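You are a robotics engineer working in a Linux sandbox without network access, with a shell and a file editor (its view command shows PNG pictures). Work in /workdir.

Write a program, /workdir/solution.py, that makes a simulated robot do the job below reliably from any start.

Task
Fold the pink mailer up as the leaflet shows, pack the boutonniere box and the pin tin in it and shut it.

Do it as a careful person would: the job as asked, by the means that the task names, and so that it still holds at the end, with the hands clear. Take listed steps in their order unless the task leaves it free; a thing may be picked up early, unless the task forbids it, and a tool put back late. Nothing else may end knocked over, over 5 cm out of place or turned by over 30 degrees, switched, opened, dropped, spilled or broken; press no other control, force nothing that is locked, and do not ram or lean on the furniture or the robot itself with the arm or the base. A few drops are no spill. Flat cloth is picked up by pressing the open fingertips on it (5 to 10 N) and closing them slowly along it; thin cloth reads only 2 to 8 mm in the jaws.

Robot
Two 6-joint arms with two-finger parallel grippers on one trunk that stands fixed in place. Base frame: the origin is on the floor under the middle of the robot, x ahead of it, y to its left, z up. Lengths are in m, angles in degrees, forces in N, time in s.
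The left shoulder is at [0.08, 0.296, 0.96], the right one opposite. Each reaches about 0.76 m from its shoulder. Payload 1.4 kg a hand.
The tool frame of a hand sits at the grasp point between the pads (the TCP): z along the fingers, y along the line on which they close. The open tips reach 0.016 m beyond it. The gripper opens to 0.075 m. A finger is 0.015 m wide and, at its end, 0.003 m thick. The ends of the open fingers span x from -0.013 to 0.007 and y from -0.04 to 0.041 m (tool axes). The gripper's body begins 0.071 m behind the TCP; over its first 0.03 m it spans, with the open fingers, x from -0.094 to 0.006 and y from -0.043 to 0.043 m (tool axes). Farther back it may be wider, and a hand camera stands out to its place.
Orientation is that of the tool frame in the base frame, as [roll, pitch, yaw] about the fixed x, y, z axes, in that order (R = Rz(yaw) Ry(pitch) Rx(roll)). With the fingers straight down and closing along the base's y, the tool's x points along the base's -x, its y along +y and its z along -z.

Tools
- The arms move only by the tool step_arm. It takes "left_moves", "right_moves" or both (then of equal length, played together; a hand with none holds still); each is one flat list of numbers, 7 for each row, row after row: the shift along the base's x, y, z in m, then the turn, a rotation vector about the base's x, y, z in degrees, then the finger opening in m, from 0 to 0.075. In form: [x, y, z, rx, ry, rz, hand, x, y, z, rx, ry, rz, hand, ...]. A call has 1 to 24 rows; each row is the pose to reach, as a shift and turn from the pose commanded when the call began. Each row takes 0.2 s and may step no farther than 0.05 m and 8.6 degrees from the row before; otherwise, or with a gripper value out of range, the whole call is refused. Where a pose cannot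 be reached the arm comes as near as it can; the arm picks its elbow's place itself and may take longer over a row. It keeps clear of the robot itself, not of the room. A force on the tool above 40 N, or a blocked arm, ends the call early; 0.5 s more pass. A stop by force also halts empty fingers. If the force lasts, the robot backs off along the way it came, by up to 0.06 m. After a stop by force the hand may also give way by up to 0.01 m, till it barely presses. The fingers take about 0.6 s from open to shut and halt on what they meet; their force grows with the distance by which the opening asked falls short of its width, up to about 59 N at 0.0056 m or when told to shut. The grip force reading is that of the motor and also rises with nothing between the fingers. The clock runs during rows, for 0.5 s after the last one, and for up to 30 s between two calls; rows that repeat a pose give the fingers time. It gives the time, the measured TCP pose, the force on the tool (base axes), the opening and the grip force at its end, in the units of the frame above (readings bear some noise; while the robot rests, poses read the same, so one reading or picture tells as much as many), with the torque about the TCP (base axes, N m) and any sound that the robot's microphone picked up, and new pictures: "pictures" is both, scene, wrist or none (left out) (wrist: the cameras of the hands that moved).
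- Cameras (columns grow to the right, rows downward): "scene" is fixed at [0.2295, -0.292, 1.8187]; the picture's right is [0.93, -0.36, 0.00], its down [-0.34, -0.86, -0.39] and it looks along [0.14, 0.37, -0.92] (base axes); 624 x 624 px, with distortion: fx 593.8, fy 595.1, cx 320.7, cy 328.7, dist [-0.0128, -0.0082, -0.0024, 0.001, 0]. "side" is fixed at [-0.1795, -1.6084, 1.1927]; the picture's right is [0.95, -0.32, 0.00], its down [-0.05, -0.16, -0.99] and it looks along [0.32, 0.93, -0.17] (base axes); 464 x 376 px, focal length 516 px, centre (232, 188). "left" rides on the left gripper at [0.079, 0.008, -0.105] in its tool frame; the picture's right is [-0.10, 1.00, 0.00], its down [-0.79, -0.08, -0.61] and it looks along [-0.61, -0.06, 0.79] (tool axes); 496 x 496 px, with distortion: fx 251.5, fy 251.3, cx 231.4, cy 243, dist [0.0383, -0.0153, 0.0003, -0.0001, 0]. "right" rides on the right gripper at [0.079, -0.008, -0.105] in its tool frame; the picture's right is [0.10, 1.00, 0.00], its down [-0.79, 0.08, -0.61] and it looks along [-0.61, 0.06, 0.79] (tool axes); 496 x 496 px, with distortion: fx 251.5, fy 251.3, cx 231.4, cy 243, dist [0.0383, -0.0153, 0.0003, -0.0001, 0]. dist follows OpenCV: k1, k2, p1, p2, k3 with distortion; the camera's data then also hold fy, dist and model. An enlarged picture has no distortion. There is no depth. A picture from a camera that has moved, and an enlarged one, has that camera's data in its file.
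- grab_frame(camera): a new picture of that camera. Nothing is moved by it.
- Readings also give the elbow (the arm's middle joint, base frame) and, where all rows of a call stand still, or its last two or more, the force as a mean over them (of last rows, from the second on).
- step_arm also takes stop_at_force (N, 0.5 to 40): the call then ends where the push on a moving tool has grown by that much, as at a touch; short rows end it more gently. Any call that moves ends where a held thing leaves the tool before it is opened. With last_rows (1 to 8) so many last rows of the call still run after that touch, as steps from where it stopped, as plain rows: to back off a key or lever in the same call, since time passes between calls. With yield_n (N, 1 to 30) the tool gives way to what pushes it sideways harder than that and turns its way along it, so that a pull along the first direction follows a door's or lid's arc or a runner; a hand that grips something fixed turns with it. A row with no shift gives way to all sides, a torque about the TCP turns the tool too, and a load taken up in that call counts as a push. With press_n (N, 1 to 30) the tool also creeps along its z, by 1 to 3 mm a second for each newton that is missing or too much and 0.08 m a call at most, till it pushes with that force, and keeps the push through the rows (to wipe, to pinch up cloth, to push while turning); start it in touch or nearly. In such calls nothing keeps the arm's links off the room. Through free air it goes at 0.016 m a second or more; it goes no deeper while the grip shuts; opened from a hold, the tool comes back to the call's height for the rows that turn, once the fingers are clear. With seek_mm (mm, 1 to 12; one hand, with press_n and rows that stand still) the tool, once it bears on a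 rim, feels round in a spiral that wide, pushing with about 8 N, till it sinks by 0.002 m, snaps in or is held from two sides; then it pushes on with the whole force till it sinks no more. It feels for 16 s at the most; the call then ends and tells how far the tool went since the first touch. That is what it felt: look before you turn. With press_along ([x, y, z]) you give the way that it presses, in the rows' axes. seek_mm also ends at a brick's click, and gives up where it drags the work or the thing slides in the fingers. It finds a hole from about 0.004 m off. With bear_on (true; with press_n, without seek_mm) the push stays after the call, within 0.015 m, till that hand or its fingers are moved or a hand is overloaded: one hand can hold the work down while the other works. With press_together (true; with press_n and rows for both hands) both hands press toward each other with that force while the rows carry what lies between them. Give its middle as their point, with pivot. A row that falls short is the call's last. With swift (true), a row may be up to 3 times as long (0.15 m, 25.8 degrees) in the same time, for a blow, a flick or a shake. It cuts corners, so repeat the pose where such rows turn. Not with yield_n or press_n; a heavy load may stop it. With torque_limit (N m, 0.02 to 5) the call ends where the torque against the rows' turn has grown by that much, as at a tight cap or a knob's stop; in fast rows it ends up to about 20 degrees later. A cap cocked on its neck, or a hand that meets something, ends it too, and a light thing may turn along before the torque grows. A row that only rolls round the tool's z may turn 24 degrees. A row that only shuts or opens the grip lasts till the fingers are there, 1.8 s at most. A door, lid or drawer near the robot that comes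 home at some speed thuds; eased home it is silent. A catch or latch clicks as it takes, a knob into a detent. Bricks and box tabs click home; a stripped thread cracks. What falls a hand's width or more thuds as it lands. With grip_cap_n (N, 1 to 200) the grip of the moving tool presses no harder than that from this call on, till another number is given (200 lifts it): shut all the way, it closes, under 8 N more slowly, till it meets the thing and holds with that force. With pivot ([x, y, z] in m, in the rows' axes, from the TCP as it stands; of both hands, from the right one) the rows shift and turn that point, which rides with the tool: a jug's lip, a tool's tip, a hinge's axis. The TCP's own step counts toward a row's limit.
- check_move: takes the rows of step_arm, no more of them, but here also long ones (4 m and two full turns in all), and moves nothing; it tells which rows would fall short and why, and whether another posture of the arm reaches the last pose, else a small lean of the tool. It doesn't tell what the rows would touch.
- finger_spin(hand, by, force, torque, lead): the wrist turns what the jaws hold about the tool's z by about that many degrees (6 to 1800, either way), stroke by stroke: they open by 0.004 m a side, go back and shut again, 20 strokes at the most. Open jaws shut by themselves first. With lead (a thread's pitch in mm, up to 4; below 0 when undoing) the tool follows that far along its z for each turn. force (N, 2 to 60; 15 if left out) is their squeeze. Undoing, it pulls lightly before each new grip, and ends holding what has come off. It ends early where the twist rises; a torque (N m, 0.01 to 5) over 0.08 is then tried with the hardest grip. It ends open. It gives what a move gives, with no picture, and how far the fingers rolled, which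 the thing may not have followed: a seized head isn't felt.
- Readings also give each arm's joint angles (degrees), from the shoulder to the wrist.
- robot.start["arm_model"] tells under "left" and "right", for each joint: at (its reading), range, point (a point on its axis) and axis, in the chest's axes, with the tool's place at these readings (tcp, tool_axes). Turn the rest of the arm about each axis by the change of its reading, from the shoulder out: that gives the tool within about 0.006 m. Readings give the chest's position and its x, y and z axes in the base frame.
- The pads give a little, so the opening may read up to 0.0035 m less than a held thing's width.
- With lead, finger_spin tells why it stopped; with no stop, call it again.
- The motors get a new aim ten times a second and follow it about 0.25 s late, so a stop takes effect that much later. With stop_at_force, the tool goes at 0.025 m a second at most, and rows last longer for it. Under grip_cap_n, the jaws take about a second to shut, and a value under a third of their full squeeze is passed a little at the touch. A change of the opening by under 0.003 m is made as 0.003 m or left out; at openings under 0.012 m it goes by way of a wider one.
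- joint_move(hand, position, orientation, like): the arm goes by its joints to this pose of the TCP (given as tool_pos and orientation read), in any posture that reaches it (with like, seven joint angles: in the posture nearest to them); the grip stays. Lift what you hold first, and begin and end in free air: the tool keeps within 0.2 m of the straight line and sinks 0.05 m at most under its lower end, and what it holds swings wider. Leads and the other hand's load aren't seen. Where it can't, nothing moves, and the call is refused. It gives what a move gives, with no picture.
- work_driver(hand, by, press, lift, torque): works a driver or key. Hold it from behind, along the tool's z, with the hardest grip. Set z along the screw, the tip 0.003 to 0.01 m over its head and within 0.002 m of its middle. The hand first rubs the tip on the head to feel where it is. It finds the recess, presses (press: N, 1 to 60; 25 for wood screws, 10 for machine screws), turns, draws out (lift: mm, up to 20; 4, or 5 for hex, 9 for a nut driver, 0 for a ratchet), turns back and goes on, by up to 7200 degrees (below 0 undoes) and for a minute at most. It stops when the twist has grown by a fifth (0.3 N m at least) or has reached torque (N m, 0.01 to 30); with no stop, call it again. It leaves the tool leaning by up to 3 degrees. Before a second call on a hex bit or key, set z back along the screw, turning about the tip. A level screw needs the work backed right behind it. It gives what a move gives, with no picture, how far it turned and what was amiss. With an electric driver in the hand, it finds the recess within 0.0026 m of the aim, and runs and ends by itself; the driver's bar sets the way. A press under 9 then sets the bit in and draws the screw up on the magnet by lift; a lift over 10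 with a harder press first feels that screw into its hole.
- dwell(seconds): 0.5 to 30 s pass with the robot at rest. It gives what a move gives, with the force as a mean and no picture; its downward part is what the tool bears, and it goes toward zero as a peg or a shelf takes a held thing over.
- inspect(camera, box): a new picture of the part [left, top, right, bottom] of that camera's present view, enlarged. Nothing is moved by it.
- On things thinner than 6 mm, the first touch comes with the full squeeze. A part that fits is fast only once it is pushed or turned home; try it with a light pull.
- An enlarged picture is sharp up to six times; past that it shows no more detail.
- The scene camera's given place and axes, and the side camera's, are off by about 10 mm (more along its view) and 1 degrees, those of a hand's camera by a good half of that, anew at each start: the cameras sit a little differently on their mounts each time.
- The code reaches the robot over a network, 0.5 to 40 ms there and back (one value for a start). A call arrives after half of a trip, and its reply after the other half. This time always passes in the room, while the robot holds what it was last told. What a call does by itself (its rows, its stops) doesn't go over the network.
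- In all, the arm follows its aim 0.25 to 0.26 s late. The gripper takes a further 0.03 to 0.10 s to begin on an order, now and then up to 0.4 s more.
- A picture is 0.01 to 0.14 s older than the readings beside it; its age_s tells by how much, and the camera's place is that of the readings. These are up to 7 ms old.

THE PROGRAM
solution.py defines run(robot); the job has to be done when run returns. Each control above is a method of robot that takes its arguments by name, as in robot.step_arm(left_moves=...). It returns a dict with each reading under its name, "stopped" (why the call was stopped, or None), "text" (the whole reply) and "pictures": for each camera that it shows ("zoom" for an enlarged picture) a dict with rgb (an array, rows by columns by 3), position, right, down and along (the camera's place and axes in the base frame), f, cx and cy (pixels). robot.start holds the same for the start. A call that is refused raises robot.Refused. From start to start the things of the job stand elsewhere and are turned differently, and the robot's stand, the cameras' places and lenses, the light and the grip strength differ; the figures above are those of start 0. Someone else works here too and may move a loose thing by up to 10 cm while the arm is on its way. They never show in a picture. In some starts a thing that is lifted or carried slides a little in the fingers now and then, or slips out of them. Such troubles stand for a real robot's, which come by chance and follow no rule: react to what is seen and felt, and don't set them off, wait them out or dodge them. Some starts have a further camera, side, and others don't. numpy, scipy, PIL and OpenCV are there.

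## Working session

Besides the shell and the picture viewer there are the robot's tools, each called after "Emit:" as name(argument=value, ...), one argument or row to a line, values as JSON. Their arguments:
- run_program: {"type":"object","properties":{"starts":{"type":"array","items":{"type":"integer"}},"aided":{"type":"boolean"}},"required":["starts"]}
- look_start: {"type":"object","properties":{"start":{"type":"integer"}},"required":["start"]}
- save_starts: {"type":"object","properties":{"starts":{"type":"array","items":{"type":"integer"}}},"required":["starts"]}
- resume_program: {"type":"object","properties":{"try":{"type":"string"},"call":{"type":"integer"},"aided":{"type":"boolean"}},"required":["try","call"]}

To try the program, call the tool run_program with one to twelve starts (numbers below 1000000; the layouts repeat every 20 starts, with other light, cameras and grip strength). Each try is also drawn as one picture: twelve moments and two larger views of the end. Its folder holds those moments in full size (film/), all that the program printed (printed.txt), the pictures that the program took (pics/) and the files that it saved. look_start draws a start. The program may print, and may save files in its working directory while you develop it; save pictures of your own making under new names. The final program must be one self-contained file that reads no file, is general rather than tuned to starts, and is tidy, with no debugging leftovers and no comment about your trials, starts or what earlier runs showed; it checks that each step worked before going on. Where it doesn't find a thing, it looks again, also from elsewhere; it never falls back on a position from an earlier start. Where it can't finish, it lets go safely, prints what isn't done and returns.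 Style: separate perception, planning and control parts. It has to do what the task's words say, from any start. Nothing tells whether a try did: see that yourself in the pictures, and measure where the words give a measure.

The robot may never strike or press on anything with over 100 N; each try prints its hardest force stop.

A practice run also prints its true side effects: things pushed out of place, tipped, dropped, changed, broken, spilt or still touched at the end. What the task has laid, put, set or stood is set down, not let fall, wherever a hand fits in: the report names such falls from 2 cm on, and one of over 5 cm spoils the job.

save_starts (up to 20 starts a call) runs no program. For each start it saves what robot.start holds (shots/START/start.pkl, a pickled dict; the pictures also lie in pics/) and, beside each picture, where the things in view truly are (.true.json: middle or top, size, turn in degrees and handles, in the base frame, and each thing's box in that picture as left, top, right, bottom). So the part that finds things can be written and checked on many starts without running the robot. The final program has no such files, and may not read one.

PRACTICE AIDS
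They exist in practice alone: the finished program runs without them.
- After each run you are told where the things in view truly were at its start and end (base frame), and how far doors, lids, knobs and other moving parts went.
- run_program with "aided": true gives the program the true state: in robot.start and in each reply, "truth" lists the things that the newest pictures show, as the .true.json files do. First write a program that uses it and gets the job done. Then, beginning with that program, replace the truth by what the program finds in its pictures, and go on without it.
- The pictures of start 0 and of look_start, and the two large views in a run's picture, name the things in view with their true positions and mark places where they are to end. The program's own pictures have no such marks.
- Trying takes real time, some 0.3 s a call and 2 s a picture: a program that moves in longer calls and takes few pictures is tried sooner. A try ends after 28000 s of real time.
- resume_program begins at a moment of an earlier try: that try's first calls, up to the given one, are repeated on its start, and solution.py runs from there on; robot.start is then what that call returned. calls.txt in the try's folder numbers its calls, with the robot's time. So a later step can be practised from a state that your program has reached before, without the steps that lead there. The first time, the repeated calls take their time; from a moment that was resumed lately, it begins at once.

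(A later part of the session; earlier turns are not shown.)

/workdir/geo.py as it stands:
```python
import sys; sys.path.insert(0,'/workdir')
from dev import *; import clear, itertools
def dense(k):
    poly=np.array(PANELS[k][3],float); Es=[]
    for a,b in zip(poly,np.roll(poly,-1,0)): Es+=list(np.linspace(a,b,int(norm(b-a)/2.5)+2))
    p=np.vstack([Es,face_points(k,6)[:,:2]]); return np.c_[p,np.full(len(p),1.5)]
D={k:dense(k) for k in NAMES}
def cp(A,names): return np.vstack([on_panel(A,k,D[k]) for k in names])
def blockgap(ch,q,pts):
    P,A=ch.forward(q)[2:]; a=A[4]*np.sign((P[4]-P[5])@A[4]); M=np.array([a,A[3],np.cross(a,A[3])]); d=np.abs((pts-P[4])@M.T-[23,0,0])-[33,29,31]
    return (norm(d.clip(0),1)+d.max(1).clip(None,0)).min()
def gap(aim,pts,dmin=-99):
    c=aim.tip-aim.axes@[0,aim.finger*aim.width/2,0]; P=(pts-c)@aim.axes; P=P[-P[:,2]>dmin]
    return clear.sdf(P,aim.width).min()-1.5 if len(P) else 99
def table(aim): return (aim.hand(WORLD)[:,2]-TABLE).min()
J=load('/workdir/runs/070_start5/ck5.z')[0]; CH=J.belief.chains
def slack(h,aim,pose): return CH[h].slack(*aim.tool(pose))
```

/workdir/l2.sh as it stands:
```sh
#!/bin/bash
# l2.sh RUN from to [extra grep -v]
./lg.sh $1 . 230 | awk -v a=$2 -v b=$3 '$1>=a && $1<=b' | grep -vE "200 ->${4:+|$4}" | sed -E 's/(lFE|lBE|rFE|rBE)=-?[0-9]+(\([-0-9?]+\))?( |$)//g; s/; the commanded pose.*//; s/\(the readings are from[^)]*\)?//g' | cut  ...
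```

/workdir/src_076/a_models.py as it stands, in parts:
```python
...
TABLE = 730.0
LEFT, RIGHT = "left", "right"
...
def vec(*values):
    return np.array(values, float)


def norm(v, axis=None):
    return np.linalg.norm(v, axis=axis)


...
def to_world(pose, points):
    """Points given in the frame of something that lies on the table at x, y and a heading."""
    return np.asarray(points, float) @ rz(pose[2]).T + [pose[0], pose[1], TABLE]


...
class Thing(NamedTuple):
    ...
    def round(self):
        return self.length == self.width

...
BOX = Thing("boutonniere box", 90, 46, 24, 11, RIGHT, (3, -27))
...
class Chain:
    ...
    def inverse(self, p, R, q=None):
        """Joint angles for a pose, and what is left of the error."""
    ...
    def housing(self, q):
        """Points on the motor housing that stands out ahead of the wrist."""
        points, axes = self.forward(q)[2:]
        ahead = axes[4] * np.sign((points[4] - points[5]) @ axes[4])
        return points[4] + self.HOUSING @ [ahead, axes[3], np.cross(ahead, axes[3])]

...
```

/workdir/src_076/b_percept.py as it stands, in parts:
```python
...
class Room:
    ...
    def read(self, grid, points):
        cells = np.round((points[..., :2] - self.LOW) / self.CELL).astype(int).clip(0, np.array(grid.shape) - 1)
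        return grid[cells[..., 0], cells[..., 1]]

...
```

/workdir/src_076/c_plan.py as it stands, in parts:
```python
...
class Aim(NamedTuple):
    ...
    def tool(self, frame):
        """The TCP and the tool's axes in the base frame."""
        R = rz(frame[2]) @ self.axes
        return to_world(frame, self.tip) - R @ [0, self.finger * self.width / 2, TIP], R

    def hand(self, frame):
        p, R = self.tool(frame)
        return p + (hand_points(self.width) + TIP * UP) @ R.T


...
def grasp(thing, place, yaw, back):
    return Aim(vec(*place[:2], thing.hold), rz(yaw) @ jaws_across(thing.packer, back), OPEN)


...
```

```bash
cd /workdir; sed -n 400,680p src/b_percept.py
```

```text
        frames, panels, support = self.frames(x), [NAMES.index(k) for k in names], 0.0
        faces = np.vstack([self.faces[i] @ frames[i][0].T + frames[i][1] for i in panels])
        for view in views:
            points, uv, normals, band, _ = self.outline.edges(frames, view, panels)
            if len(uv):
                reach = 1.5 + 2.2 * norm(view.pull(points, normals), 1)
                offsets, found = find_steps(view, uv, normals, band, reach)
                free = sample(view.robot, uv + normals * (band[:, None] + 4)) < 0.5
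                support += (found * (1 - 0.6 * (offsets / reach) ** 2)).sum() - 0.3 * (free & ~found).sum()
            uv = view.project(faces)
            uv = uv[view.holds(uv)]
            if len(uv):
                support -= 1.5 * (sample(view.pink, uv) + sample(view.robot, uv) < 0.35).sum()
        return support

    def update(self, views, doubtful):
        """Take in views of the mailer. Each doubtful hinge is first tried at all the angles
        that it may have, so that the fit starts near the right one. Returns the views' shares."""
        if doubtful:
            trial = self.clone()
            firm = [i for i, k in enumerate(NAMES) if not set(lineage(k)) & set(doubtful)]
            for view in views:
                trial.see(view, panels=firm)
            for view in views:
                trial.place(view)
            for hinge in sorted(doubtful, key=HINGES.index):
                index, (low, high) = 3 + HINGES.index(hinge), doubtful[hinge]
                names = [k for k in NAMES if [h for h in lineage(k) if h in doubtful][-1:] == [hinge]]
                angles, scores = np.arange(low, high + 1, 2.0), []
                for trial.x[index] in angles:
                    surprise = abs(trial.x[index] - self.x[index]) / self.spread(hinge)
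                    scores.append(trial._support(views, trial.x, names) - 1.5 * min(surprise, 4))
                trial.x[index] = angles[np.argmax(scores)]
                self.expect(hinge, trial.x[index], 3)
        return [self.see(view) for view in views]

    def see_fingertips(self, views):
        """Tie a hand's camera to its fingers, from views with the jaws open."""
        hand, errors = views[0].hand, []
        for view in views:
            self.place(view)
            tool, axes = self.true_tool(hand, *view.arm)
            tips = tool + np.array([(6, s * (view.width / 2 + 1.2), TIP) for s in (-1, 1)]) @ axes.T
            expected = view.project(tips)
            found = [find_fingertip(view, uv) for uv in expected]
            errors.append([np.full(2, np.nan) if f is None else f - e for f, e in zip(found, expected)])
        errors = np.array(errors).reshape(len(views), 4)
        if np.isnan(errors).all(0).any():
            return False
        tips = tips.repeat(2, 0)
        pull = view.pull(tips, np.tile(np.eye(2), (2, 1)))
        J = np.zeros((4, len(self.x)))
        J[:, self.ARM[hand]:self.ARM[hand] + 6] = -np.hstack(
            [pull @ axes, np.radians(np.cross(tips - view.position, pull)) @ axes])
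        gain = self.P @ J.T @ np.linalg.inv(J @ self.P @ J.T + 0.35 ** 2 * np.eye(4))
        self.x, self.P = self.x + gain @ np.nanmedian(errors, 0), self.P - gain @ J @ self.P
        return True

    def search(self, view, turns):
        """Find the mailer anywhere on the table by its silhouette, at the headings given.
        Returns its pose and how much of the silhouette is pink."""
        self.place(view)
        cell, half = 4.0, 85
        xs, ys = np.arange(-200, 1100, cell), np.arange(-650, 800, cell)
        evidence = view.from_above(view.pink - view.wood, xs, ys)
        best = (-np.inf, None)
        for heading in turns:
            x = self.x.copy()
            x[2] = heading
            shape = np.zeros((2 * half + 1, 2 * half + 1), np.float32)
            for (R, t), panel in zip(self.frames(x), PANELS.values()):
                corners = view.cast(np.array([(*c, CARD) for c in panel[3]]) @ R.T + t)
                cells = ((corners - x[:2]) / cell + half)[:, ::-1]
                cv2.fillConvexPoly(shape, np.round(cells * 16).astype(np.int32), 1.0, shift=4)
            _, score, _, (j, i) = cv2.minMaxLoc(cv2.matchTemplate(evidence, shape, cv2.TM_CCORR))
            if score / shape.sum() > best[0]:
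                best = (score / shape.sum(), vec(xs[i + half], ys[j + half], heading))
        return best[1], best[0]


def find_thing(view, thing, middle, span, floor=0.0):
    """Look for the box or the tin within span of a place, on the table or on the mailer's floor.
    Returns its x, y and yaw, or None."""
    cell, half = 2.0, 17 if thing.round else 33
    xs, ys = (np.arange(c - r - half * cell, c + r + half * cell, cell) for c, r in zip(middle, span))
    white, warm, light, ground = (
        view.from_above(image, xs, ys, TABLE + floor + thing.height)
        for image in (view.white, view.warm, view.light, view.pink if floor else view.wood))
    grid, best = np.moveaxis(np.mgrid[-half:half + 1, -half:half + 1], 0, -1) * cell, (0.0, None)

    def mean(image, mask):
        return cv2.matchTemplate(image, (mask / mask.sum()).astype(np.float32), cv2.TM_CCORR)

    def likeness(image, pattern):
        return cv2.matchTemplate(image, pattern.astype(np.float32), cv2.TM_CCOEFF_NORMED).clip(0, 1)

    for yaw in [0] if thing.round else range(-90, 90, 6):
        if thing.round:
            out = norm(grid, 2) - thing.width / 2
            lid = likeness(light, np.interp(out, [-5, -2, 2], [0, 1.3, 0.8]))
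            if view.hand:  # seen aslant, the dark lid may mirror the window
                lid = np.maximum(lid, likeness(warm, out > 0))
            match = np.sqrt(likeness(warm, out > 0) * lid) * (1 - mean(warm.clip(0, 1), out < -4))
        else:
            out = (np.abs(grid @ rz(yaw)[:2, :2]) - [thing.length / 2, thing.width / 2]).max(2)
            match = mean(white, out < -2) - mean(white, (out > 3) & (out < 12))
        match *= 0.3 + 0.7 * mean(ground, (out > 6) & (out < 16))
        _, score, _, (j, i) = cv2.minMaxLoc(match)
        if score > best[0]:
            best = (score, vec(xs[i + half], ys[j + half], yaw))
    need = 0.4 if view.hand or floor else 0.48 if thing.round else 0.6
    return fit_thing(view, thing, best[1], floor) if best[0] > need else None


def fit_thing(view, thing, pose, floor):
    """Refine a thing's place on the steps in brightness at its edges."""
    if thing.round:
        (outer, out), inner = thing.rim(), thing.rim(-3.5)[0]
        points, ways = np.vstack([outer, inner]) + thing.height * UP, np.vstack([out, -out])
    else:
        rim, out = thing.rim()
        seen = ((to_local(pose, view.position) - rim) * out).sum(1) > 60
        points, ways = np.vstack([rim + thing.height * UP, rim[seen]]), np.vstack([out, out[seen]])
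    for step in (3.0, 1.5, 0.5) if thing.round else (7.0, 3.0, 1.5, 0.5):
        tries = [pose + step * vec(i, j, k) for i in range(-3, 4) for j in range(-3, 4)
                 for k in ([0] if thing.round else (-1, 0, 1))]
        sides = [view.project(np.vstack([to_world(p, points + ways * d + floor * UP) for p in tries]))
                 for d in (-1 - step / 2, 1 + step / 2)]
        bright, dim = (sample(view.blue, uv) for uv in sides)
        pose = tries[(bright - dim).clip(-0.2, 0.8).reshape(len(tries), -1).sum(1).argmax()]
    return pose


class Room:
    """A map of the table from the scene camera. Wherever a ray ends on bare wood, it is free."""

    CELL, LOW, HIGH = 4.0, vec(0, -560), vec(960, 720)
    TALLEST, FLOWER_HEADS, LEAFLET_SLOPE = 165.0, 135.0, 0.52

    def __init__(self, view, covers):
        """covers: convex sets of points for what lies on the table and is known already."""
        self.view = view
        self.xs, self.ys = (np.arange(low, high, self.CELL) for low, high in zip(self.LOW, self.HIGH))
        bare = cv2.morphologyEx(self.bare_at(TABLE, covers), cv2.MORPH_OPEN, np.ones((3, 3), np.uint8))
        rack = np.zeros_like(bare)
        for low, high in self.flowers(covers):
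            self.paint(rack, view.cast(np.array([(x, y, z) for x in (low[0], high[0]) for y in (low[1], high[1])
                                                 for z in (TABLE, TABLE + self.FLOWER_HEADS)])))
        rack = cv2.morphologyEx(rack, cv2.MORPH_CLOSE, np.ones((13, 13), np.uint8)) > 0
        _, labels, stats, _ = cv2.connectedComponentsWithStats(bare)
        self.bare = labels == 1 + stats[1:, cv2.CC_STAT_AREA].argmax()
        self.right = np.median(self.ys[self.bare[self.bare.sum(1) > 100].argmax(1)])
        self.front = np.median(self.xs[self.bare[:, self.bare.sum(0) > 60].argmax(0)])
        beyond = (self.xs[:, None] < self.front + 20) | (self.ys[None] < self.right + 20)
        self.bare &= ~rack
        self.distance = self.distances(self.bare | beyond & ~rack)

    def bare_at(self, z, covers):
        """The cells of a level plane through which bare wood or a known thing is seen."""
        bare = (self.view.from_above(self.view.bare, self.xs, self.ys, z) > 0.3).astype(np.uint8)
        for points in covers:
            self.paint(bare, self.view.cast(points, z), 10)
        return cv2.morphologyEx(bare, cv2.MORPH_CLOSE, np.ones((3, 3), np.uint8))

    def flowers(self, covers):
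        """The rack looks like the table, but its flowers tell where it is: a square for each head."""
        z = TABLE + self.FLOWER_HEADS
        seen = self.view.from_above(np.ones_like(self.view.bare), self.xs, self.ys, z) > 0.9
        blobs = cv2.connectedComponentsWithStats((seen & (self.bare_at(z, covers) == 0)).astype(np.uint8))[2]
        for column, row, wide, high, area in blobs[1:]:
            size = self.CELL * vec(high, wide)
            middle = self.LOW + self.CELL * vec(row - 0.5, column - 0.5) + size / 2
            if middle[1] > 320 and 20 < area < 400:
                yield middle - np.maximum(size / 2 + 3, 28), middle + np.maximum(size / 2 + 3, 28)

    def distances(self, free):
        """Signed distance of each cell from what is not free."""
        inside, outside_ = (cv2.distanceTransform(m.astype(np.uint8), cv2.DIST_L2, 5) for m in (free, ~free))
        return (inside - outside_) * self.CELL

    def paint(self, grid, points, grow=0.0):
        cells = np.round((points[:, :2] - self.LOW) / self.CELL).astype(np.int32)[:, ::-1]
        hull = cv2.convexHull(np.ascontiguousarray(cells))
        cv2.fillConvexPoly(grid, hull, 1)
        cv2.polylines(grid, [hull], True, 1, max(1, int(2 * grow / self.CELL)))

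    def read(self, grid, points):
        cells = np.round((points[..., :2] - self.LOW) / self.CELL).astype(int).clip(0, np.array(grid.shape) - 1)
        return grid[cells[..., 0], cells[..., 1]]

    def clearance(self, points):
        """How far points stay from the rack, the flowers, the leaflet and all that is unseen."""
        seen = self.read(self.distance, self.view.cast(points))
        lean = np.where(points[:, 0] > 540, self.LEAFLET_SLOPE, 0) * (points[:, 2] - TABLE)
        below = self.read(self.distance, points - np.outer(lean, [1, 0, 0]))
        above = np.where(points[:, 1] > 330, points[:, 2] - TABLE - self.TALLEST, -np.inf)
        return np.maximum(np.maximum(seen, below), above)


class Mishap(Exception):
    """Something went otherwise than planned; the robot can back off, look and try again."""


class Lost(Mishap):
    """The pictures do not fit the belief."""


class Eyes:
    """Takes pictures and hands them to the belief."""

    def __init__(self, robot, belief):
        self.robot, self.belief, self.fixed = robot, belief, {"L"}
        self.lenses = {name: View(name, robot.start["pictures"][name], robot.start) for name in ("scene", *SIDE)}

    def whole(self, camera, reply):
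        """A new picture; reply holds the latest readings."""
        view = View(camera, self.robot.grab_frame(camera=camera)["pictures"][camera], reply)
        self.belief.place(view)
        return view

    def close(self, camera, points, reply):
        """A picture that is enlarged round some points, as far as that gains anything."""
        lens = self.lenses[camera].carried(reply)
        self.belief.place(lens)
        uv, size = lens.project(points).clip(0, lens.size), lens.size.min()
        half = max(np.ptp(uv, axis=0).max() * 0.55 + 14, size / 10)
        if half > 0.4 * size:
            return self.whole(camera, reply)
        u, v = ((uv.min(0) + uv.max(0)) / 2).clip(half, lens.size - half)
        box = [int(u - half), int(v - half), int(u + half), int(v + half)]
        view = View(camera, self.robot.inspect(camera=camera, box=box)["pictures"]["zoom"], reply)
        self.belief.place(view)
        return view

    def look(self, reply, cameras, shift, doubts):
        """Bring the belief up to date. shift: how far the mailer may have slid; doubts: for
        hinges that were worked, the angle expected and the lowest and highest possible.
        Returns the views."""
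        belief, angles = self.belief, self.belief.angles
        loose = [k for k in HINGES if k not in self.fixed and any(abs(angles[j]) > 4 for j in lineage(k))]
        belief.loosen(shift, shift / 2, **dict.fromkeys(loose, 0.5 + min(shift, 2) / 2))
        for hinge, (angle, low, high) in doubts.items():
            belief.expect(hinge, angle, (high - low) / 8)
        ranges, prior = {k: doubt[1:] for k, doubt in doubts.items()}, belief.clone()
        views = [self.close(camera, card_points(belief.pose, belief.angles), reply) for camera in cameras]
        if belief.update(views, ranges)[0] < (0.3 if views[0].hand else 0.75):
            self.rethink(prior, [self.whole("scene", reply), *(view for view in views if view.hand)], ranges, loose)
        for view in views:
            belief.place(view)
        return views

    def rethink(self, prior, views, ranges, loose):
        """The pictures fit badly. Seek the mailer afresh, and try its hinges over wider ranges:
        first those of the walls and the lid, then those of the flaps."""
        def fitted(start, doubtful):
            rival = start.clone()
            rival.update(views, doubtful)
            return rival

        def merit(rival):
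            shares = [rival.clone().see(view) for view in views]
            return (shares[0] + np.mean(shares)) / 2 + 0.05 * (rival is self.belief)

        def widened(hinges):
            low, high = ({k: pick(prior.angles[k] + reach, *ranges.get(k, [prior.angles[k]])) for k in hinges}
                         for pick, reach in ((min, -44), (max, 30)))
            return {k: (low[k], min(high[k], 130)) for k in hinges}

        moved, doubted = prior.clone(), {*loose, *ranges}
        for turns in (np.arange(-45, 46, 5), np.arange(-6, 7, 2)):
            moved.expect_pose(moved.search(views[0], moved.pose[2] + turns)[0], 10, 4)
        prior.loosen(5, 3)
        walls = doubted & {"B", "L", "F", "lO", "rO"}
        best = max(self.belief, fitted(prior, widened(walls)), fitted(moved, ranges), fitted(moved, widened(walls)),
                   key=merit)
        best = max(best, fitted(best, widened(doubted - walls - {"lT", "rT"})), key=merit)
        if merit(best) < 0.45:
            self.belief.adopt(prior)
            raise Lost("the mailer is not where it should be")
        self.belief.adopt(best)
```

```bash
cd /workdir; ls runs | tail -12; ls runs/076* | head -30; cat dev.py; cat lg.sh l3.sh
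```

```text
076_start20
076_start21
076_start23
076_start24
076_start25
076_start26
076_start29
076_start30
076_start31
076_start33
076_start35
076_start39
runs/076_start20:
calls.txt
ck0.sig
ck0.z
ck1.sig
ck1.z
ck10.sig
ck10.z
ck11.sig
ck11.z
ck12.sig
ck12.z
ck2.sig
ck2.z
ck3.sig
ck3.z
ck4.sig
ck4.z
ck5.sig
ck5.z
ck6.sig
ck6.z
ck7.sig
ck7.z
ck8.sig
ck8.z
ck9.sig
ck9.z
film
film.png
"""dev harness: logs belief against truth, keeps checkpoints and looks"""
import sys,os,re,pickle,time,glob,traceback,inspect as insp,zlib
sys.path.insert(0,'/workdir/src'); sys.path.insert(0,'/workdir')
import numpy as np, cv2
import e_job as E
from e_job import *
from lib import short
np.set_printoptions(suppress=True,linewidth=200,precision=1)
LOG=None
def log(*a):
    LOG.write(f"[{PX.n} t{PX.t:.0f}] "+' '.join(str(x) for x in a)+'\n'); LOG.flush()
def where(skip=2):
    return '>'.join([f.function for f in insp.stack()[skip:] if f.filename.endswith('e_job.py') and f.function not in('do','<lambda>','achieve','bend','look','glance')][::-1][-3:])
class Proxy:
    def __init__(s,robot,n=0): s.r=robot; s.start=robot.start; s.Refused=robot.Refused; s.n=n; s.t=robot.start.get('t',0); s.T={}; s.A={}; s.shots=[]; s.things={}; s.pose=None
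    def __getattr__(s,k):
        if k.startswith('__'): raise AttributeError(k)
        f=getattr(s.r,k)
        def g(**a):
            s.n+=1
            try: r=f(**a)
            except s.Refused as e:
                log('REFUSED',k,str(e)[:200],where()); raise
            s.t=r.get('t',s.t)
            if k=='check_move':
                if 'fall short' in r['text']: log('check',r['text'][:150].replace('\n',' / '))
                return r
            odd=[l for l in r['text'].split('\n') if re.search('stopped in|can: row|heard',l)]
            if odd or r.get('stopped'):
                msg=re.sub(r'.*as far as the arm can: row \d+ |short by','',' / '.join(odd))[-110:]; key=(re.sub(r'[\d.]+','',msg),where())
                if key!=s.__dict__.get('key') or s.n>s.kn+2 or r.get('stopped'): log('NOTE',str(r.get('stopped') or '')[:100],msg,where())
                s.key,s.kn=key,s.n
            if r.get('pictures') and 'truth' in r: s.track(r['truth'])
            if r.get('pictures'): s.shots.append((k,a.get('camera'),r))
            return r
        return g
    def track(s,truth):
        T={short(t['name'].replace('pink mailer ','')).replace('lid','L').replace('pink mailer','base'):t for t in truth}
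        for k,v in T.items():
            if 'now' in v and k in PANELS: s.A[k]=v['now']
            if k in(BOX.name,TIN.name): s.things[k]=vec(v['centre'][0]*1000,v['centre'][1]*1000,v['yaw'],v['centre'][2]*1000-730)
        s.T=T
        def cen(k):
            P=np.array(PANELS[k][3]); c=(P.min(0)+P.max(0))/2
            return {'lW':(176.5,101),'rW':(176.5,-101),'lI':(0,192),'rI':(0,-192)}.get(k,(np.sign(c[0])*87.7,np.sign(c[1])*110) if k[-1]=='E' else c)
        ks=[k for k in T if k in PANELS and all(c in T for c in lineage(k))]
        if len(ks)<3:
            if 'base' in T: s.pose=vec(*np.array(T['base']['centre'][:2])*1000,wrap(T['base']['yaw']+90))
            return
        A=np.array([on_panel(s.A,k,[*cen(k),1.5])[:2] for k in ks]); B=np.array([T[k]['centre'][:2] for k in ks])*1000
        a=A-A.mean(0); b=B-B.mean(0); th=np.degrees(np.arctan2((a[:,0]*b[:,1]-a[:,1]*b[:,0]).sum(),(a*b).sum()))
        s.pose=vec(*(B.mean(0)-rz(th)[:2,:2]@A.mean(0)),th)
def pack(r):
    r={k:v for k,v in r.items() if k not in('text',)}
    r['pictures']={k:{**p,'rgb':cv2.imencode('.png',p['rgb'])[1]} for k,p in r['pictures'].items()}; return r
def unpack(r):
    return {**r,'pictures':{k:{**p,'rgb':cv2.imdecode(p['rgb'],1)} for k,p in r['pictures'].items()}}
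def report(b):
    A=b.angles; s=' '.join(f"{k}={A[k]:.0f}"+(f"({PX.A[k]:.0f}{'' if k in PX.T else '?'}{'!' if abs(PX.A[k]-A[k])>6 else ''})" if k in PX.A and abs(PX.A[k]-A[k])>1.5 else '') for k in HINGES if abs(A[k])>2.5 or abs(PX.A.get(k,0))>2.5)
    return f"{b.pose} d{b.pose-PX.pose if PX.pose is not None else ''} {s}"
PEEK=''; UPGRADE=None
def peek(hand):
    seen=set()
    for c in ('scene',hand): PX.r.Refused; PX.grab_frame(camera=c); seen|=set(PX.T)
    return ' '.join(f"{k}={PX.A[k]:.0f}" for k in HINGES if k in seen and abs(PX.A.get(k,0))>3)
def patch():
    look0=Eyes.look; upd0=Belief.update; shares=[]
    def update(s,v,d):
        r=upd0(s,v,d); shares.append(np.round(np.array(r)*100).astype(int).tolist()); return r
    Belief.update=update
    def look(s,reply,cameras,shift,doubts):
        b=s.belief; pre=(b.x.copy(),b.P.copy(),dict(b.seen_at),set(s.fixed)); PX.shots=[]; shares.clear(); t=time.process_time()
        v=look0(s,reply,cameras,shift,doubts); t=time.process_time()-t
        log('look',where(),''.join(c[0] for c in cameras),*shares,report(b),f'cpu{t:.1f}')
        pickle.dump(dict(pre=pre,post=(b.x.copy(),b.P.copy()),reply={k:x for k,x in reply.items() if k!='pictures'},cameras=cameras,shift=shift,doubts=doubts,shots=[(k,c,pack(r)) for k,c,r in PX.shots],A=dict(PX.A),seen=set(PX.T),pose=PX.pose,where=where()),open(f'looks/{PX.n:04d}.pkl','wb'))
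        return v
    Eyes.look=look
    touch0=Arms.touch
    def touch(s,hand,aim):
        r=touch0(s,hand,aim); log('touch',where(),hand[0],aim.tip,'tip',s.tip(hand,aim.finger),'F',s.reply[hand+'_wrist_force']); return r
    Arms.touch=touch
    jaws0=Arms.jaws
    def jaws(s,hand,width,cap=200):
        r=jaws0(s,hand,width,cap); log('jaws',where(),hand[0],width,cap,f'-> {r:.1f}',peek(hand) if PEEK and re.search(PEEK,where()) and width<10 else ''); return r
    Arms.jaws=jaws
    fol0=Arms.follow
    def follow(s,hand,path,stations,**k):
        stations=list(stations); r=fol0(s,hand,path,stations,**k); a=path(stations[-1]); log('follow',where(),hand[0],'aim',a.tip,'tip',s.tip(hand,a.finger),'lead',r,'F',s.reply[hand+'_wrist_force']); return r
    Arms.follow=follow
    ft0=E.find_thing
    def find(view,thing,middle,span,floor=0.0):
        r=ft0(view,thing,middle,span,floor); log('find',where(),thing.name[:3],view.hand,r,'true',PX.things.get(thing.name)); return r
    E.find_thing=find
    bo0=Hands.back_off
    def back_off(s,*h):
        log('BACK OFF',h,where(),str(sys.exc_info()[1])[:100]); return bo0(s,*h)
    Hands.back_off=back_off
def sig(r): return ' '.join(f'{x:.2f}' for x in [r['t'],*r['left_joint angles'],*r['right_joint angles']])
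def save(job,name):
    open(name[:-1]+'sig','w').write(sig(job.arms.reply))
    keep=job.arms.robot; job.arms.robot=job.eyes.robot=None; reply=job.arms.reply; job.arms.reply={k:v for k,v in reply.items() if k!='pictures'}
    open(name,'wb').write(zlib.compress(pickle.dumps((job,PX.n,PX.A,PX.things)),1)); job.arms.robot=job.eyes.robot=keep; job.arms.reply=reply
def load(name): return pickle.loads(zlib.decompress(open(name,'rb').read()))
def run(robot,upto=99,resume=None,extra=None):
    """resume: (try folder, step index)"""
    global LOG,PX
    LOG=open('log.txt','w'); os.makedirs('looks',exist_ok=True); PX=Proxy(robot); patch(); first=0
    if robot.start.get('t',0)>0 and not resume:
        nums=lambda t:np.array(re.findall(r'-?[\d.]+',t),float); key=nums(sig(robot.start))
        f=min(sorted(glob.glob('/workdir/runs/*/ck*.sig')),key=lambda f:np.abs(nums(open(f).read())-key).sum()); resume=(os.path.basename(os.path.dirname(f)),int(re.findall(r'ck(\d+)',f)[-1]))
        print('resumed',resume)
    if resume:
        job,PX.n,PX.A,PX.things=load(f'/workdir/runs/{resume[0]}/ck{resume[1]}.z'); first=resume[1]; job.arms.robot=job.eyes.robot=PX
        if UPGRADE: UPGRADE(job)
    else: job=Job(PX)
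    if extra: return extra(job)
    for i,(name,step) in list(enumerate(job.steps()))[first:]:
        if i>first or not resume: save(job,f'ck{i}.z')
        log('=====',i,name)
        if i>upto: break
        try: job.do(step)
        except (Unfinished,robot.Refused) as why:
            log('UNFINISHED',why); print('UNFINISHED',name,why); return
        except Exception:
            log('CRASH',traceback.format_exc()); print('CRASH',name,traceback.format_exc()[-400:]); return
    log('END'); print('ok',report(job.belief))
def trace(pattern,cams=('scene',)):
    """after each move made inside matching steps, log the truth"""
    mv0=Arms.move
    def move(s,hand,aims,frame=None,**k):
        mv0(s,hand,aims,frame,**k)
        if re.search(pattern,where()):
            seen=set()
            for c in cams:
                r=PX.r.grab_frame(camera=c); PX.track(r['truth']); seen|=set(PX.T)
            log('T',hand[0],s.tip(hand).round(),'F',np.round(s.reply[hand+'_wrist_force']),np.round(s.reply[OTHER[hand]+'_wrist_force']),(PX.pose-s.belief.pose).round(),' '.join(f"{k}={PX.A[k]:.0f}" for k in HINGES if k in seen and abs(PX.A.get(k,0))>3 and k[1:]!='I'))
    Arms.move=move
def upgrade(job):
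    if job.planner and not hasattr(job.planner,'belief'): job.planner.belief=job.belief
UPGRADE=upgrade
#!/bin/bash
# lg.sh RUN_DIR [grep-pattern]: compact log
grep -E "${2:-.}" /workdir/runs/$1/log.txt | sed -E 's/ +/ /g; s/\[ /[/g; s/ \]/]/g; s/ cpu.*//; s/^\[([0-9]+) t[0-9]+\]/\1/; s/([0-9])\.[0-9]*([] ,])/\1\2/g; s/, /,/g' | cut -c1-${3:-170}
#!/bin/bash
# l3.sh RUN from to [width]
./l2.sh $1 $2 $3 " T [rl] " | sed -E 's/(lO|rO)=(89|90|91) |(lT|rT)=(80|81) |(lI|rI)=(98|99)( |$)//g; s/stopped in row [0-9]+ //; s/the force on the tool passed its limit at/F>/' | cut -c1-${4:-150}
```

```bash
cd /workdir; cat > t_mv.py <<'E'
import glob,re,numpy as np,sys
for d in sorted(glob.glob('runs/07[036]_*')+glob.glob('runs/069_*')):
    try: L=open(d+'/log.txt').read().split('\n')
    except: continue
    last={};out=[]
    for l in L:
        m=re.match(r'\[(\d+) t(\d+)\] find (\S*) (bou|pin) (\S+) (.*) true \[(.*)\]',l)
        if not m: continue
        p=np.array(m.group(7).split(),float); k=m.group(4)
        if k in last and np.linalg.norm(p[:2]-last[k][0][:2])>12 and not ('park' in last[k][1] and 'park' not in m.group(3)) and not (m.group(3)=='pack' and 'pack' in last[k][1]) :
            out.append(f"{k} {last[k][1]}@{last[k][2]}->{m.group(3)}@{m.group(1)} {last[k][0][:3].round().astype(int).tolist()}>{p[:3].round().astype(int).tolist()}")
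        last[k]=(p,m.group(3),m.group(1))
    if out: print(d[5:],' | '.join(out))
E
python3 t_mv.py | cut -c1-330; grep -il "someone\|moved" runs/076*/printed.txt runs/076*/calls.txt | head; ls runs/076_start21
```

```text
070_start1 bou survey@11->pick>draw_in>locate@23 [647, -196, -101]>[589, -207, -101]
070_start12 pin survey@11->position>park>pick@41 [456, 414, 99]>[521, 467, 99]
070_start17 pin survey@11->position>park>pick@38 [478, 308, 52]>[529, 337, 54]
073_start21 bou survey@11->pick>draw_in>locate@20 [647, -196, -101]>[584, -208, -102]
073_start32 bou position>park>pick@18->park>pick>locate@27 [515, -144, 11]>[435, -132, 5]
073_start38 bou survey@11->position>park>pick@18 [492, -182, -115]>[443, -227, -113]
076_start21 bou survey@11->pick>draw_in>locate@23 [647, -196, -101]>[582, -208, -101] | bou position@79->pack>pick@850 [566, -238, -180]>[537, -175, 170]
076_start39 bou position@71->position>park>pick@75 [648, -249, -1]>[707, -230, -2]
calls.txt
ck0.sig
ck0.z
ck1.sig
ck1.z
ck2.sig
ck2.z
ck3.sig
ck3.z
ck4.sig
ck4.z
ck5.sig
ck5.z
ck6.sig
ck6.z
ck7.sig
ck7.z
ck8.sig
ck8.z
ck9.sig
ck9.z
film
film.png
log.txt
looks
pics
printed.txt
solution.py
```

```bash
cd /workdir; cat ed.py; cat t_s2.py; sed -n 95,200p src/a_models.py
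```

```text
"""usage: from ed import rep"""
import glob
def rep(old,new,n=1):
    hits=[(p,open(p).read()) for p in sorted(glob.glob('/workdir/src/*.py'))]; hits=[(p,s) for p,s in hits if old in s]
    c=sum(s.count(old) for _,s in hits); assert c==n or (n==0 and c>0),(c,old[:70])
    for p,s in hits: open(p,'w').write(s.replace(old,new))
def cut(a,b,new):
    """replace from the start of a up to (not including) b"""
    hits=[(p,open(p).read()) for p in sorted(glob.glob('/workdir/src/*.py'))]; hits=[(p,s) for p,s in hits if a in s]
    assert len(hits)==1 and hits[0][1].count(a)==1,(len(hits),a); p,s=hits[0]; i=s.index(a); j=s.index(b,i+len(a)) if b else len(s); open(p,'w').write(s[:i]+new+s[j:])
from geo import *
J=load('/workdir/runs/076_start20/ck12.z')[0]; P=J.planner
def marg(h,a,pose):
    p,R=a.tool(pose); ch=CH[h]; q=ch.inverse(p,R)[0]; pts=np.vstack([a.hand(pose),ch.housing(q)])
    trunk=norm(np.c_[pts[:,0]-150,np.abs(pts[:,2]-850)-22].clip(0),1).min()
    return min(ch.slack(p,R,q),trunk-26)
h=LEFT; g=tuck_grip(h,0,0).opened(50); A={'B':90,'L':0,'F':90}
sets={'grip':[(h,a) for a in [g.back(70).plus(0,60,0),g.back(70),g]+[tuck_grip(h,-12*u,92*u) for u in (.3,.6,1)]+[tuck_grip(h,0,55).opened(40).back(70)]],
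 'swing':[(h,a) for a in [shut_path(h,0,53)(0).plus(0,0,z) for z in (55,20)]+[shut_path(h,0,53)(u) for u in range(0,11,2)]+[lid_home_path(h,20)(a) for a in (70,78,90)]],
 'top':[(k,Aim(vec(-5,87*s,68),jaws_across(k,5,28)).back(d)) for k,s in SIDE.items() for d in (0,35)],
 'wingL':[(LEFT,wing_path(LEFT,A)(a)) for a in (0,60,120,157)]+[(LEFT,wing_path(LEFT,A)(0).plus(16,45,20))],
 'wingR':[(RIGHT,wing_path(RIGHT,A)(a)) for a in (0,60,120,157)]+[(RIGHT,wing_path(RIGHT,A)(0).plus(16,-45,20))],
 'front':[(k,Aim(on_panel(A,'F',[-97,30*s,1.5]),jaws_along(k,35),30).plus(0,0,z)) for k,s in SIDE.items() for z in (0,50)],
 'pack':[(t.packer,Aim(vec(*t.berth,15+z),jaws_across(t.packer,35),50)) for t in (BOX,TIN) for z in (0,80)]}
print(list(sets))
for x in (370,390,410,430):
  for y,t in ((-10,0),(-10,6),(15,0),(15,6),(40,0),(40,6)):
    print((x,y,t),[int(min(marg(k,a,vec(x,y,t)) for k,a in v)) for v in sets.values()])
    flaps = [
        ("FE", "F", 85, [(-x, y) for x, y in ear]),
        ("BE", "B", 85, ear),
        ("O", "base", 88.3, [(57.7, 88.3), (57.7, 153.3), (-57.7, 153.3), (-57.7, 88.3)]),
        ("T", "O", 153.3, [(53.6, 153.3), (53.6, 160.3), (-53.6, 160.3), (-53.6, 153.3)]),
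        ("I", "T", 160.3, [(53.6, 160.3), (50.6, 222.2), (-50.6, 222.2), (-53.6, 160.3)]),
        ("W", "L", 77.3, [(224.5, 77.3), (204.5, 132.8), (170.5, 132.8), (146.5, 115.8),
                          (136.7, 105.3), (129.6, 94.7), (125.8, 84.3), (124.5, 77.3)]),
    ]
    for hand, s in SIDE.items():
        for name, parent, y, outline in flaps:
            parent = parent if parent in panels else hand[0] + parent
            panels[hand[0] + name] = (parent, (0, y * s), (0, s), [(a, b * s) for a, b in outline])
    return panels


PANELS = _panels()
NAMES = list(PANELS)
HINGES = NAMES[1:]
PIVOT = {k: vec(*p[1], CARD / 2) for k, p in PANELS.items()}
AXIS = {k: np.cross([*p[2], 0], UP) for k, p in PANELS.items()}


def lineage(name):
    return [] if name == "base" else lineage(PANELS[name][0]) + [name]


def panel_frame(angles, name):
    """Rotation and shift that take a panel from the flat blank to its folded place."""
    R, t = np.eye(3), np.zeros(3)
    for k in lineage(name):
        fold = rotation(AXIS[k] * angles.get(k, 0))
        R, t = R @ fold, t + R @ (PIVOT[k] - fold @ PIVOT[k])
    return R, t


def on_panel(angles, name, point):
    R, t = panel_frame(angles, name)
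    return np.asarray(point, float) @ R.T + t


def outside(angles, name):
    """The normal of the face that lies on the table in the blank."""
    return -panel_frame(angles, name)[0][:, 2]


def face_points(name, spacing=12.0):
    """A grid of points that lies well inside a panel of the flat blank."""
    corners = np.array(PANELS[name][3], np.float32)
    low, high = corners.min(0) + 4, corners.max(0) - 3
    grid = np.mgrid[low[0]:high[0]:spacing, low[1]:high[1]:spacing].reshape(2, -1).T
    inside = [(*p, CARD / 2) for p in grid if cv2.pointPolygonTest(corners, tuple(p), True) > 3]
    return np.array(inside, float).reshape(-1, 3)


def to_world(pose, points):
    """Points given in the frame of something that lies on the table at x, y and a heading."""
    return np.asarray(points, float) @ rz(pose[2]).T + [pose[0], pose[1], TABLE]


def to_local(pose, points):
    return (np.asarray(points, float) - [pose[0], pose[1], TABLE]) @ rz(pose[2])


def corner_points(name):
    return np.array([(*corner, CARD / 2) for corner in PANELS[name][3]], float)


CARD_POINTS = {name: np.vstack([face_points(name), corner_points(name)]) for name in NAMES}


def card_points(pose, angles):
    return to_world(pose, np.vstack([on_panel(angles, name, CARD_POINTS[name]) for name in NAMES]))


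class Thing(NamedTuple):
    """Something to pack: its size, how high above its foot it is held, and where it goes."""
    name: str
    length: float
    width: float
    height: float
    hold: float
    packer: str
    berth: tuple

    @property
    def round(self):
        return self.length == self.width

    def rim(self, grow=0.0):
        """Points round its foot, with their outward normals."""
        if self.round:
            out = np.array([rz(a)[:, 0] for a in range(0, 360, 12)])
            return out * (self.width / 2 + grow), out
        a, b = self.length / 2 + grow, self.width / 2 + grow
        rows = [(u * a, s * b, 0, 0, s, 0) for s in (1, -1) for u in np.linspace(-0.92, 0.92, 14)]
        rows += [(s * a, u * b, 0, s, 0, 0) for s in (1, -1) for u in np.linspace(-0.85, 0.85, 8)]
        return np.hsplit(np.array(rows, float), 2)


BOX = Thing("boutonniere box", 90, 46, 24, 11, RIGHT, (3, -27))
TIN = Thing("pin tin", 48, 48, 18, 7, LEFT, (0, 28))


def hand_points(width):
    """Points on the gripper, its camera and the wrist, in tool axes from between the tips."""
```

```bash
cd /workdir; sed -n 200,222p src/a_models.py; python3 t_s2.py; cat > t_g.py <<'E'
from geo import *
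for back in (35,40,45,48):
    a=grasp(BOX,vec(600,-230,0),0,back); pts=a.hand(WORLD); q=CH[RIGHT].inverse(*a.tool(WORLD))[0]
    far=pts[norm(pts-to_world(WORLD,a.tip),1)>60]
    print(back,(far[:,2]-TABLE).min().round(),(CH[RIGHT].housing(q)[:,2]-TABLE).min().round())
E
python3 t_g.py
```

```text
    """Points on the gripper, its camera and the wrist, in tool axes from between the tips."""
    points = []
    for d in (0, 8, 16, 28, 40, 49, 58, 70):
        flare = np.interp(d, [0, 40, 58], [6, 46, 94])
        y = width / 2 + np.interp(d, [0, 28, 70], [2, 7, 25])
        points += [(x, s * y, -d) for x in np.linspace(-flare, 6, int(flare / 15) + 2) for s in (1, -1)]
    points += [(x, y, -d) for d in (80, 105) for x in (-94, -60, -27, 6) for y in (-42, 0, 42)]
    points += [(-44 + 36 * np.cos(a), 36 * np.sin(a), -d)
               for d in range(130, 261, 32) for a in np.arange(6) * np.pi / 3]
    points += [(x, y, -d) for x in (65, 105) for y in (-20, 20) for d in (118, 152)]
    return np.array(points, float)


class Chain:
    """Kinematics of one arm, from the robot's own description."""

    MOVING = [0, 1, 3, 4, 5, 6]
    STIFFNESS = vec(280, 380, 280, 19, 15, 10)
    MASSES = vec(1.2, 1.0, 0.4, 0.4, 0.6)
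    HOUSING = np.mgrid[0:57:28, -29:30:29, -31:32:31].reshape(3, -1).T

    def __init__(self, start, hand):
        model = start["arm_model"][hand]
['grip', 'swing', 'top', 'wingL', 'wingR', 'front', 'pack']
(370, -10, 0) [8, 29, 74, 59, 54, 90, 23]
(370, -10, 6) [8, 21, 59, 60, 33, 86, 20]
(370, 15, 0) [2, 29, 74, 51, 60, 89, 23]
(370, 15, 6) [2, 21, 59, 60, 45, 85, 20]
(370, 40, 0) [-6, 28, 74, 37, 60, 83, 23]
(370, 40, 6) [-10, 21, 59, 54, 57, 78, 20]
(390, -10, 0) [12, 28, 94, 59, 53, 99, 43]
(390, -10, 6) [12, 33, 79, 60, 25, 101, 39]
(390, 15, 0) [7, 34, 94, 50, 60, 98, 43]
(390, 15, 6) [7, 33, 79, 60, 37, 93, 39]
(390, 40, 0) [3, 34, 94, 37, 60, 92, 43]
(390, 40, 6) [1, 33, 79, 55, 48, 87, 39]
(410, -10, 0) [17, 11, 110, 57, 47, 109, 62]
(410, -10, 6) [17, 28, 98, 60, 15, 110, 58]
(410, 15, 0) [13, 17, 109, 44, 59, 108, 62]
(410, 15, 6) [12, 34, 99, 60, 27, 103, 58]
(410, 40, 0) [9, 22, 106, 31, 60, 102, 62]
(410, 40, 6) [7, 39, 99, 56, 38, 97, 58]
(430, -10, 0) [21, -3, 104, 49, 39, 117, 82]
(430, -10, 6) [21, 11, 92, 60, 2, 112, 78]
(430, 15, 0) [15, 1, 104, 36, 51, 116, 82]
(430, 15, 6) [17, 17, 94, 60, 14, 112, 78]
(430, 40, 0) [7, 5, 101, 23, 60, 112, 82]
(430, 40, 6) [13, 22, 95, 53, 20, 106, 78]
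35 40.0 182.0
40 34.0 180.0
45 20.0 177.0
48 12.0 174.0
```

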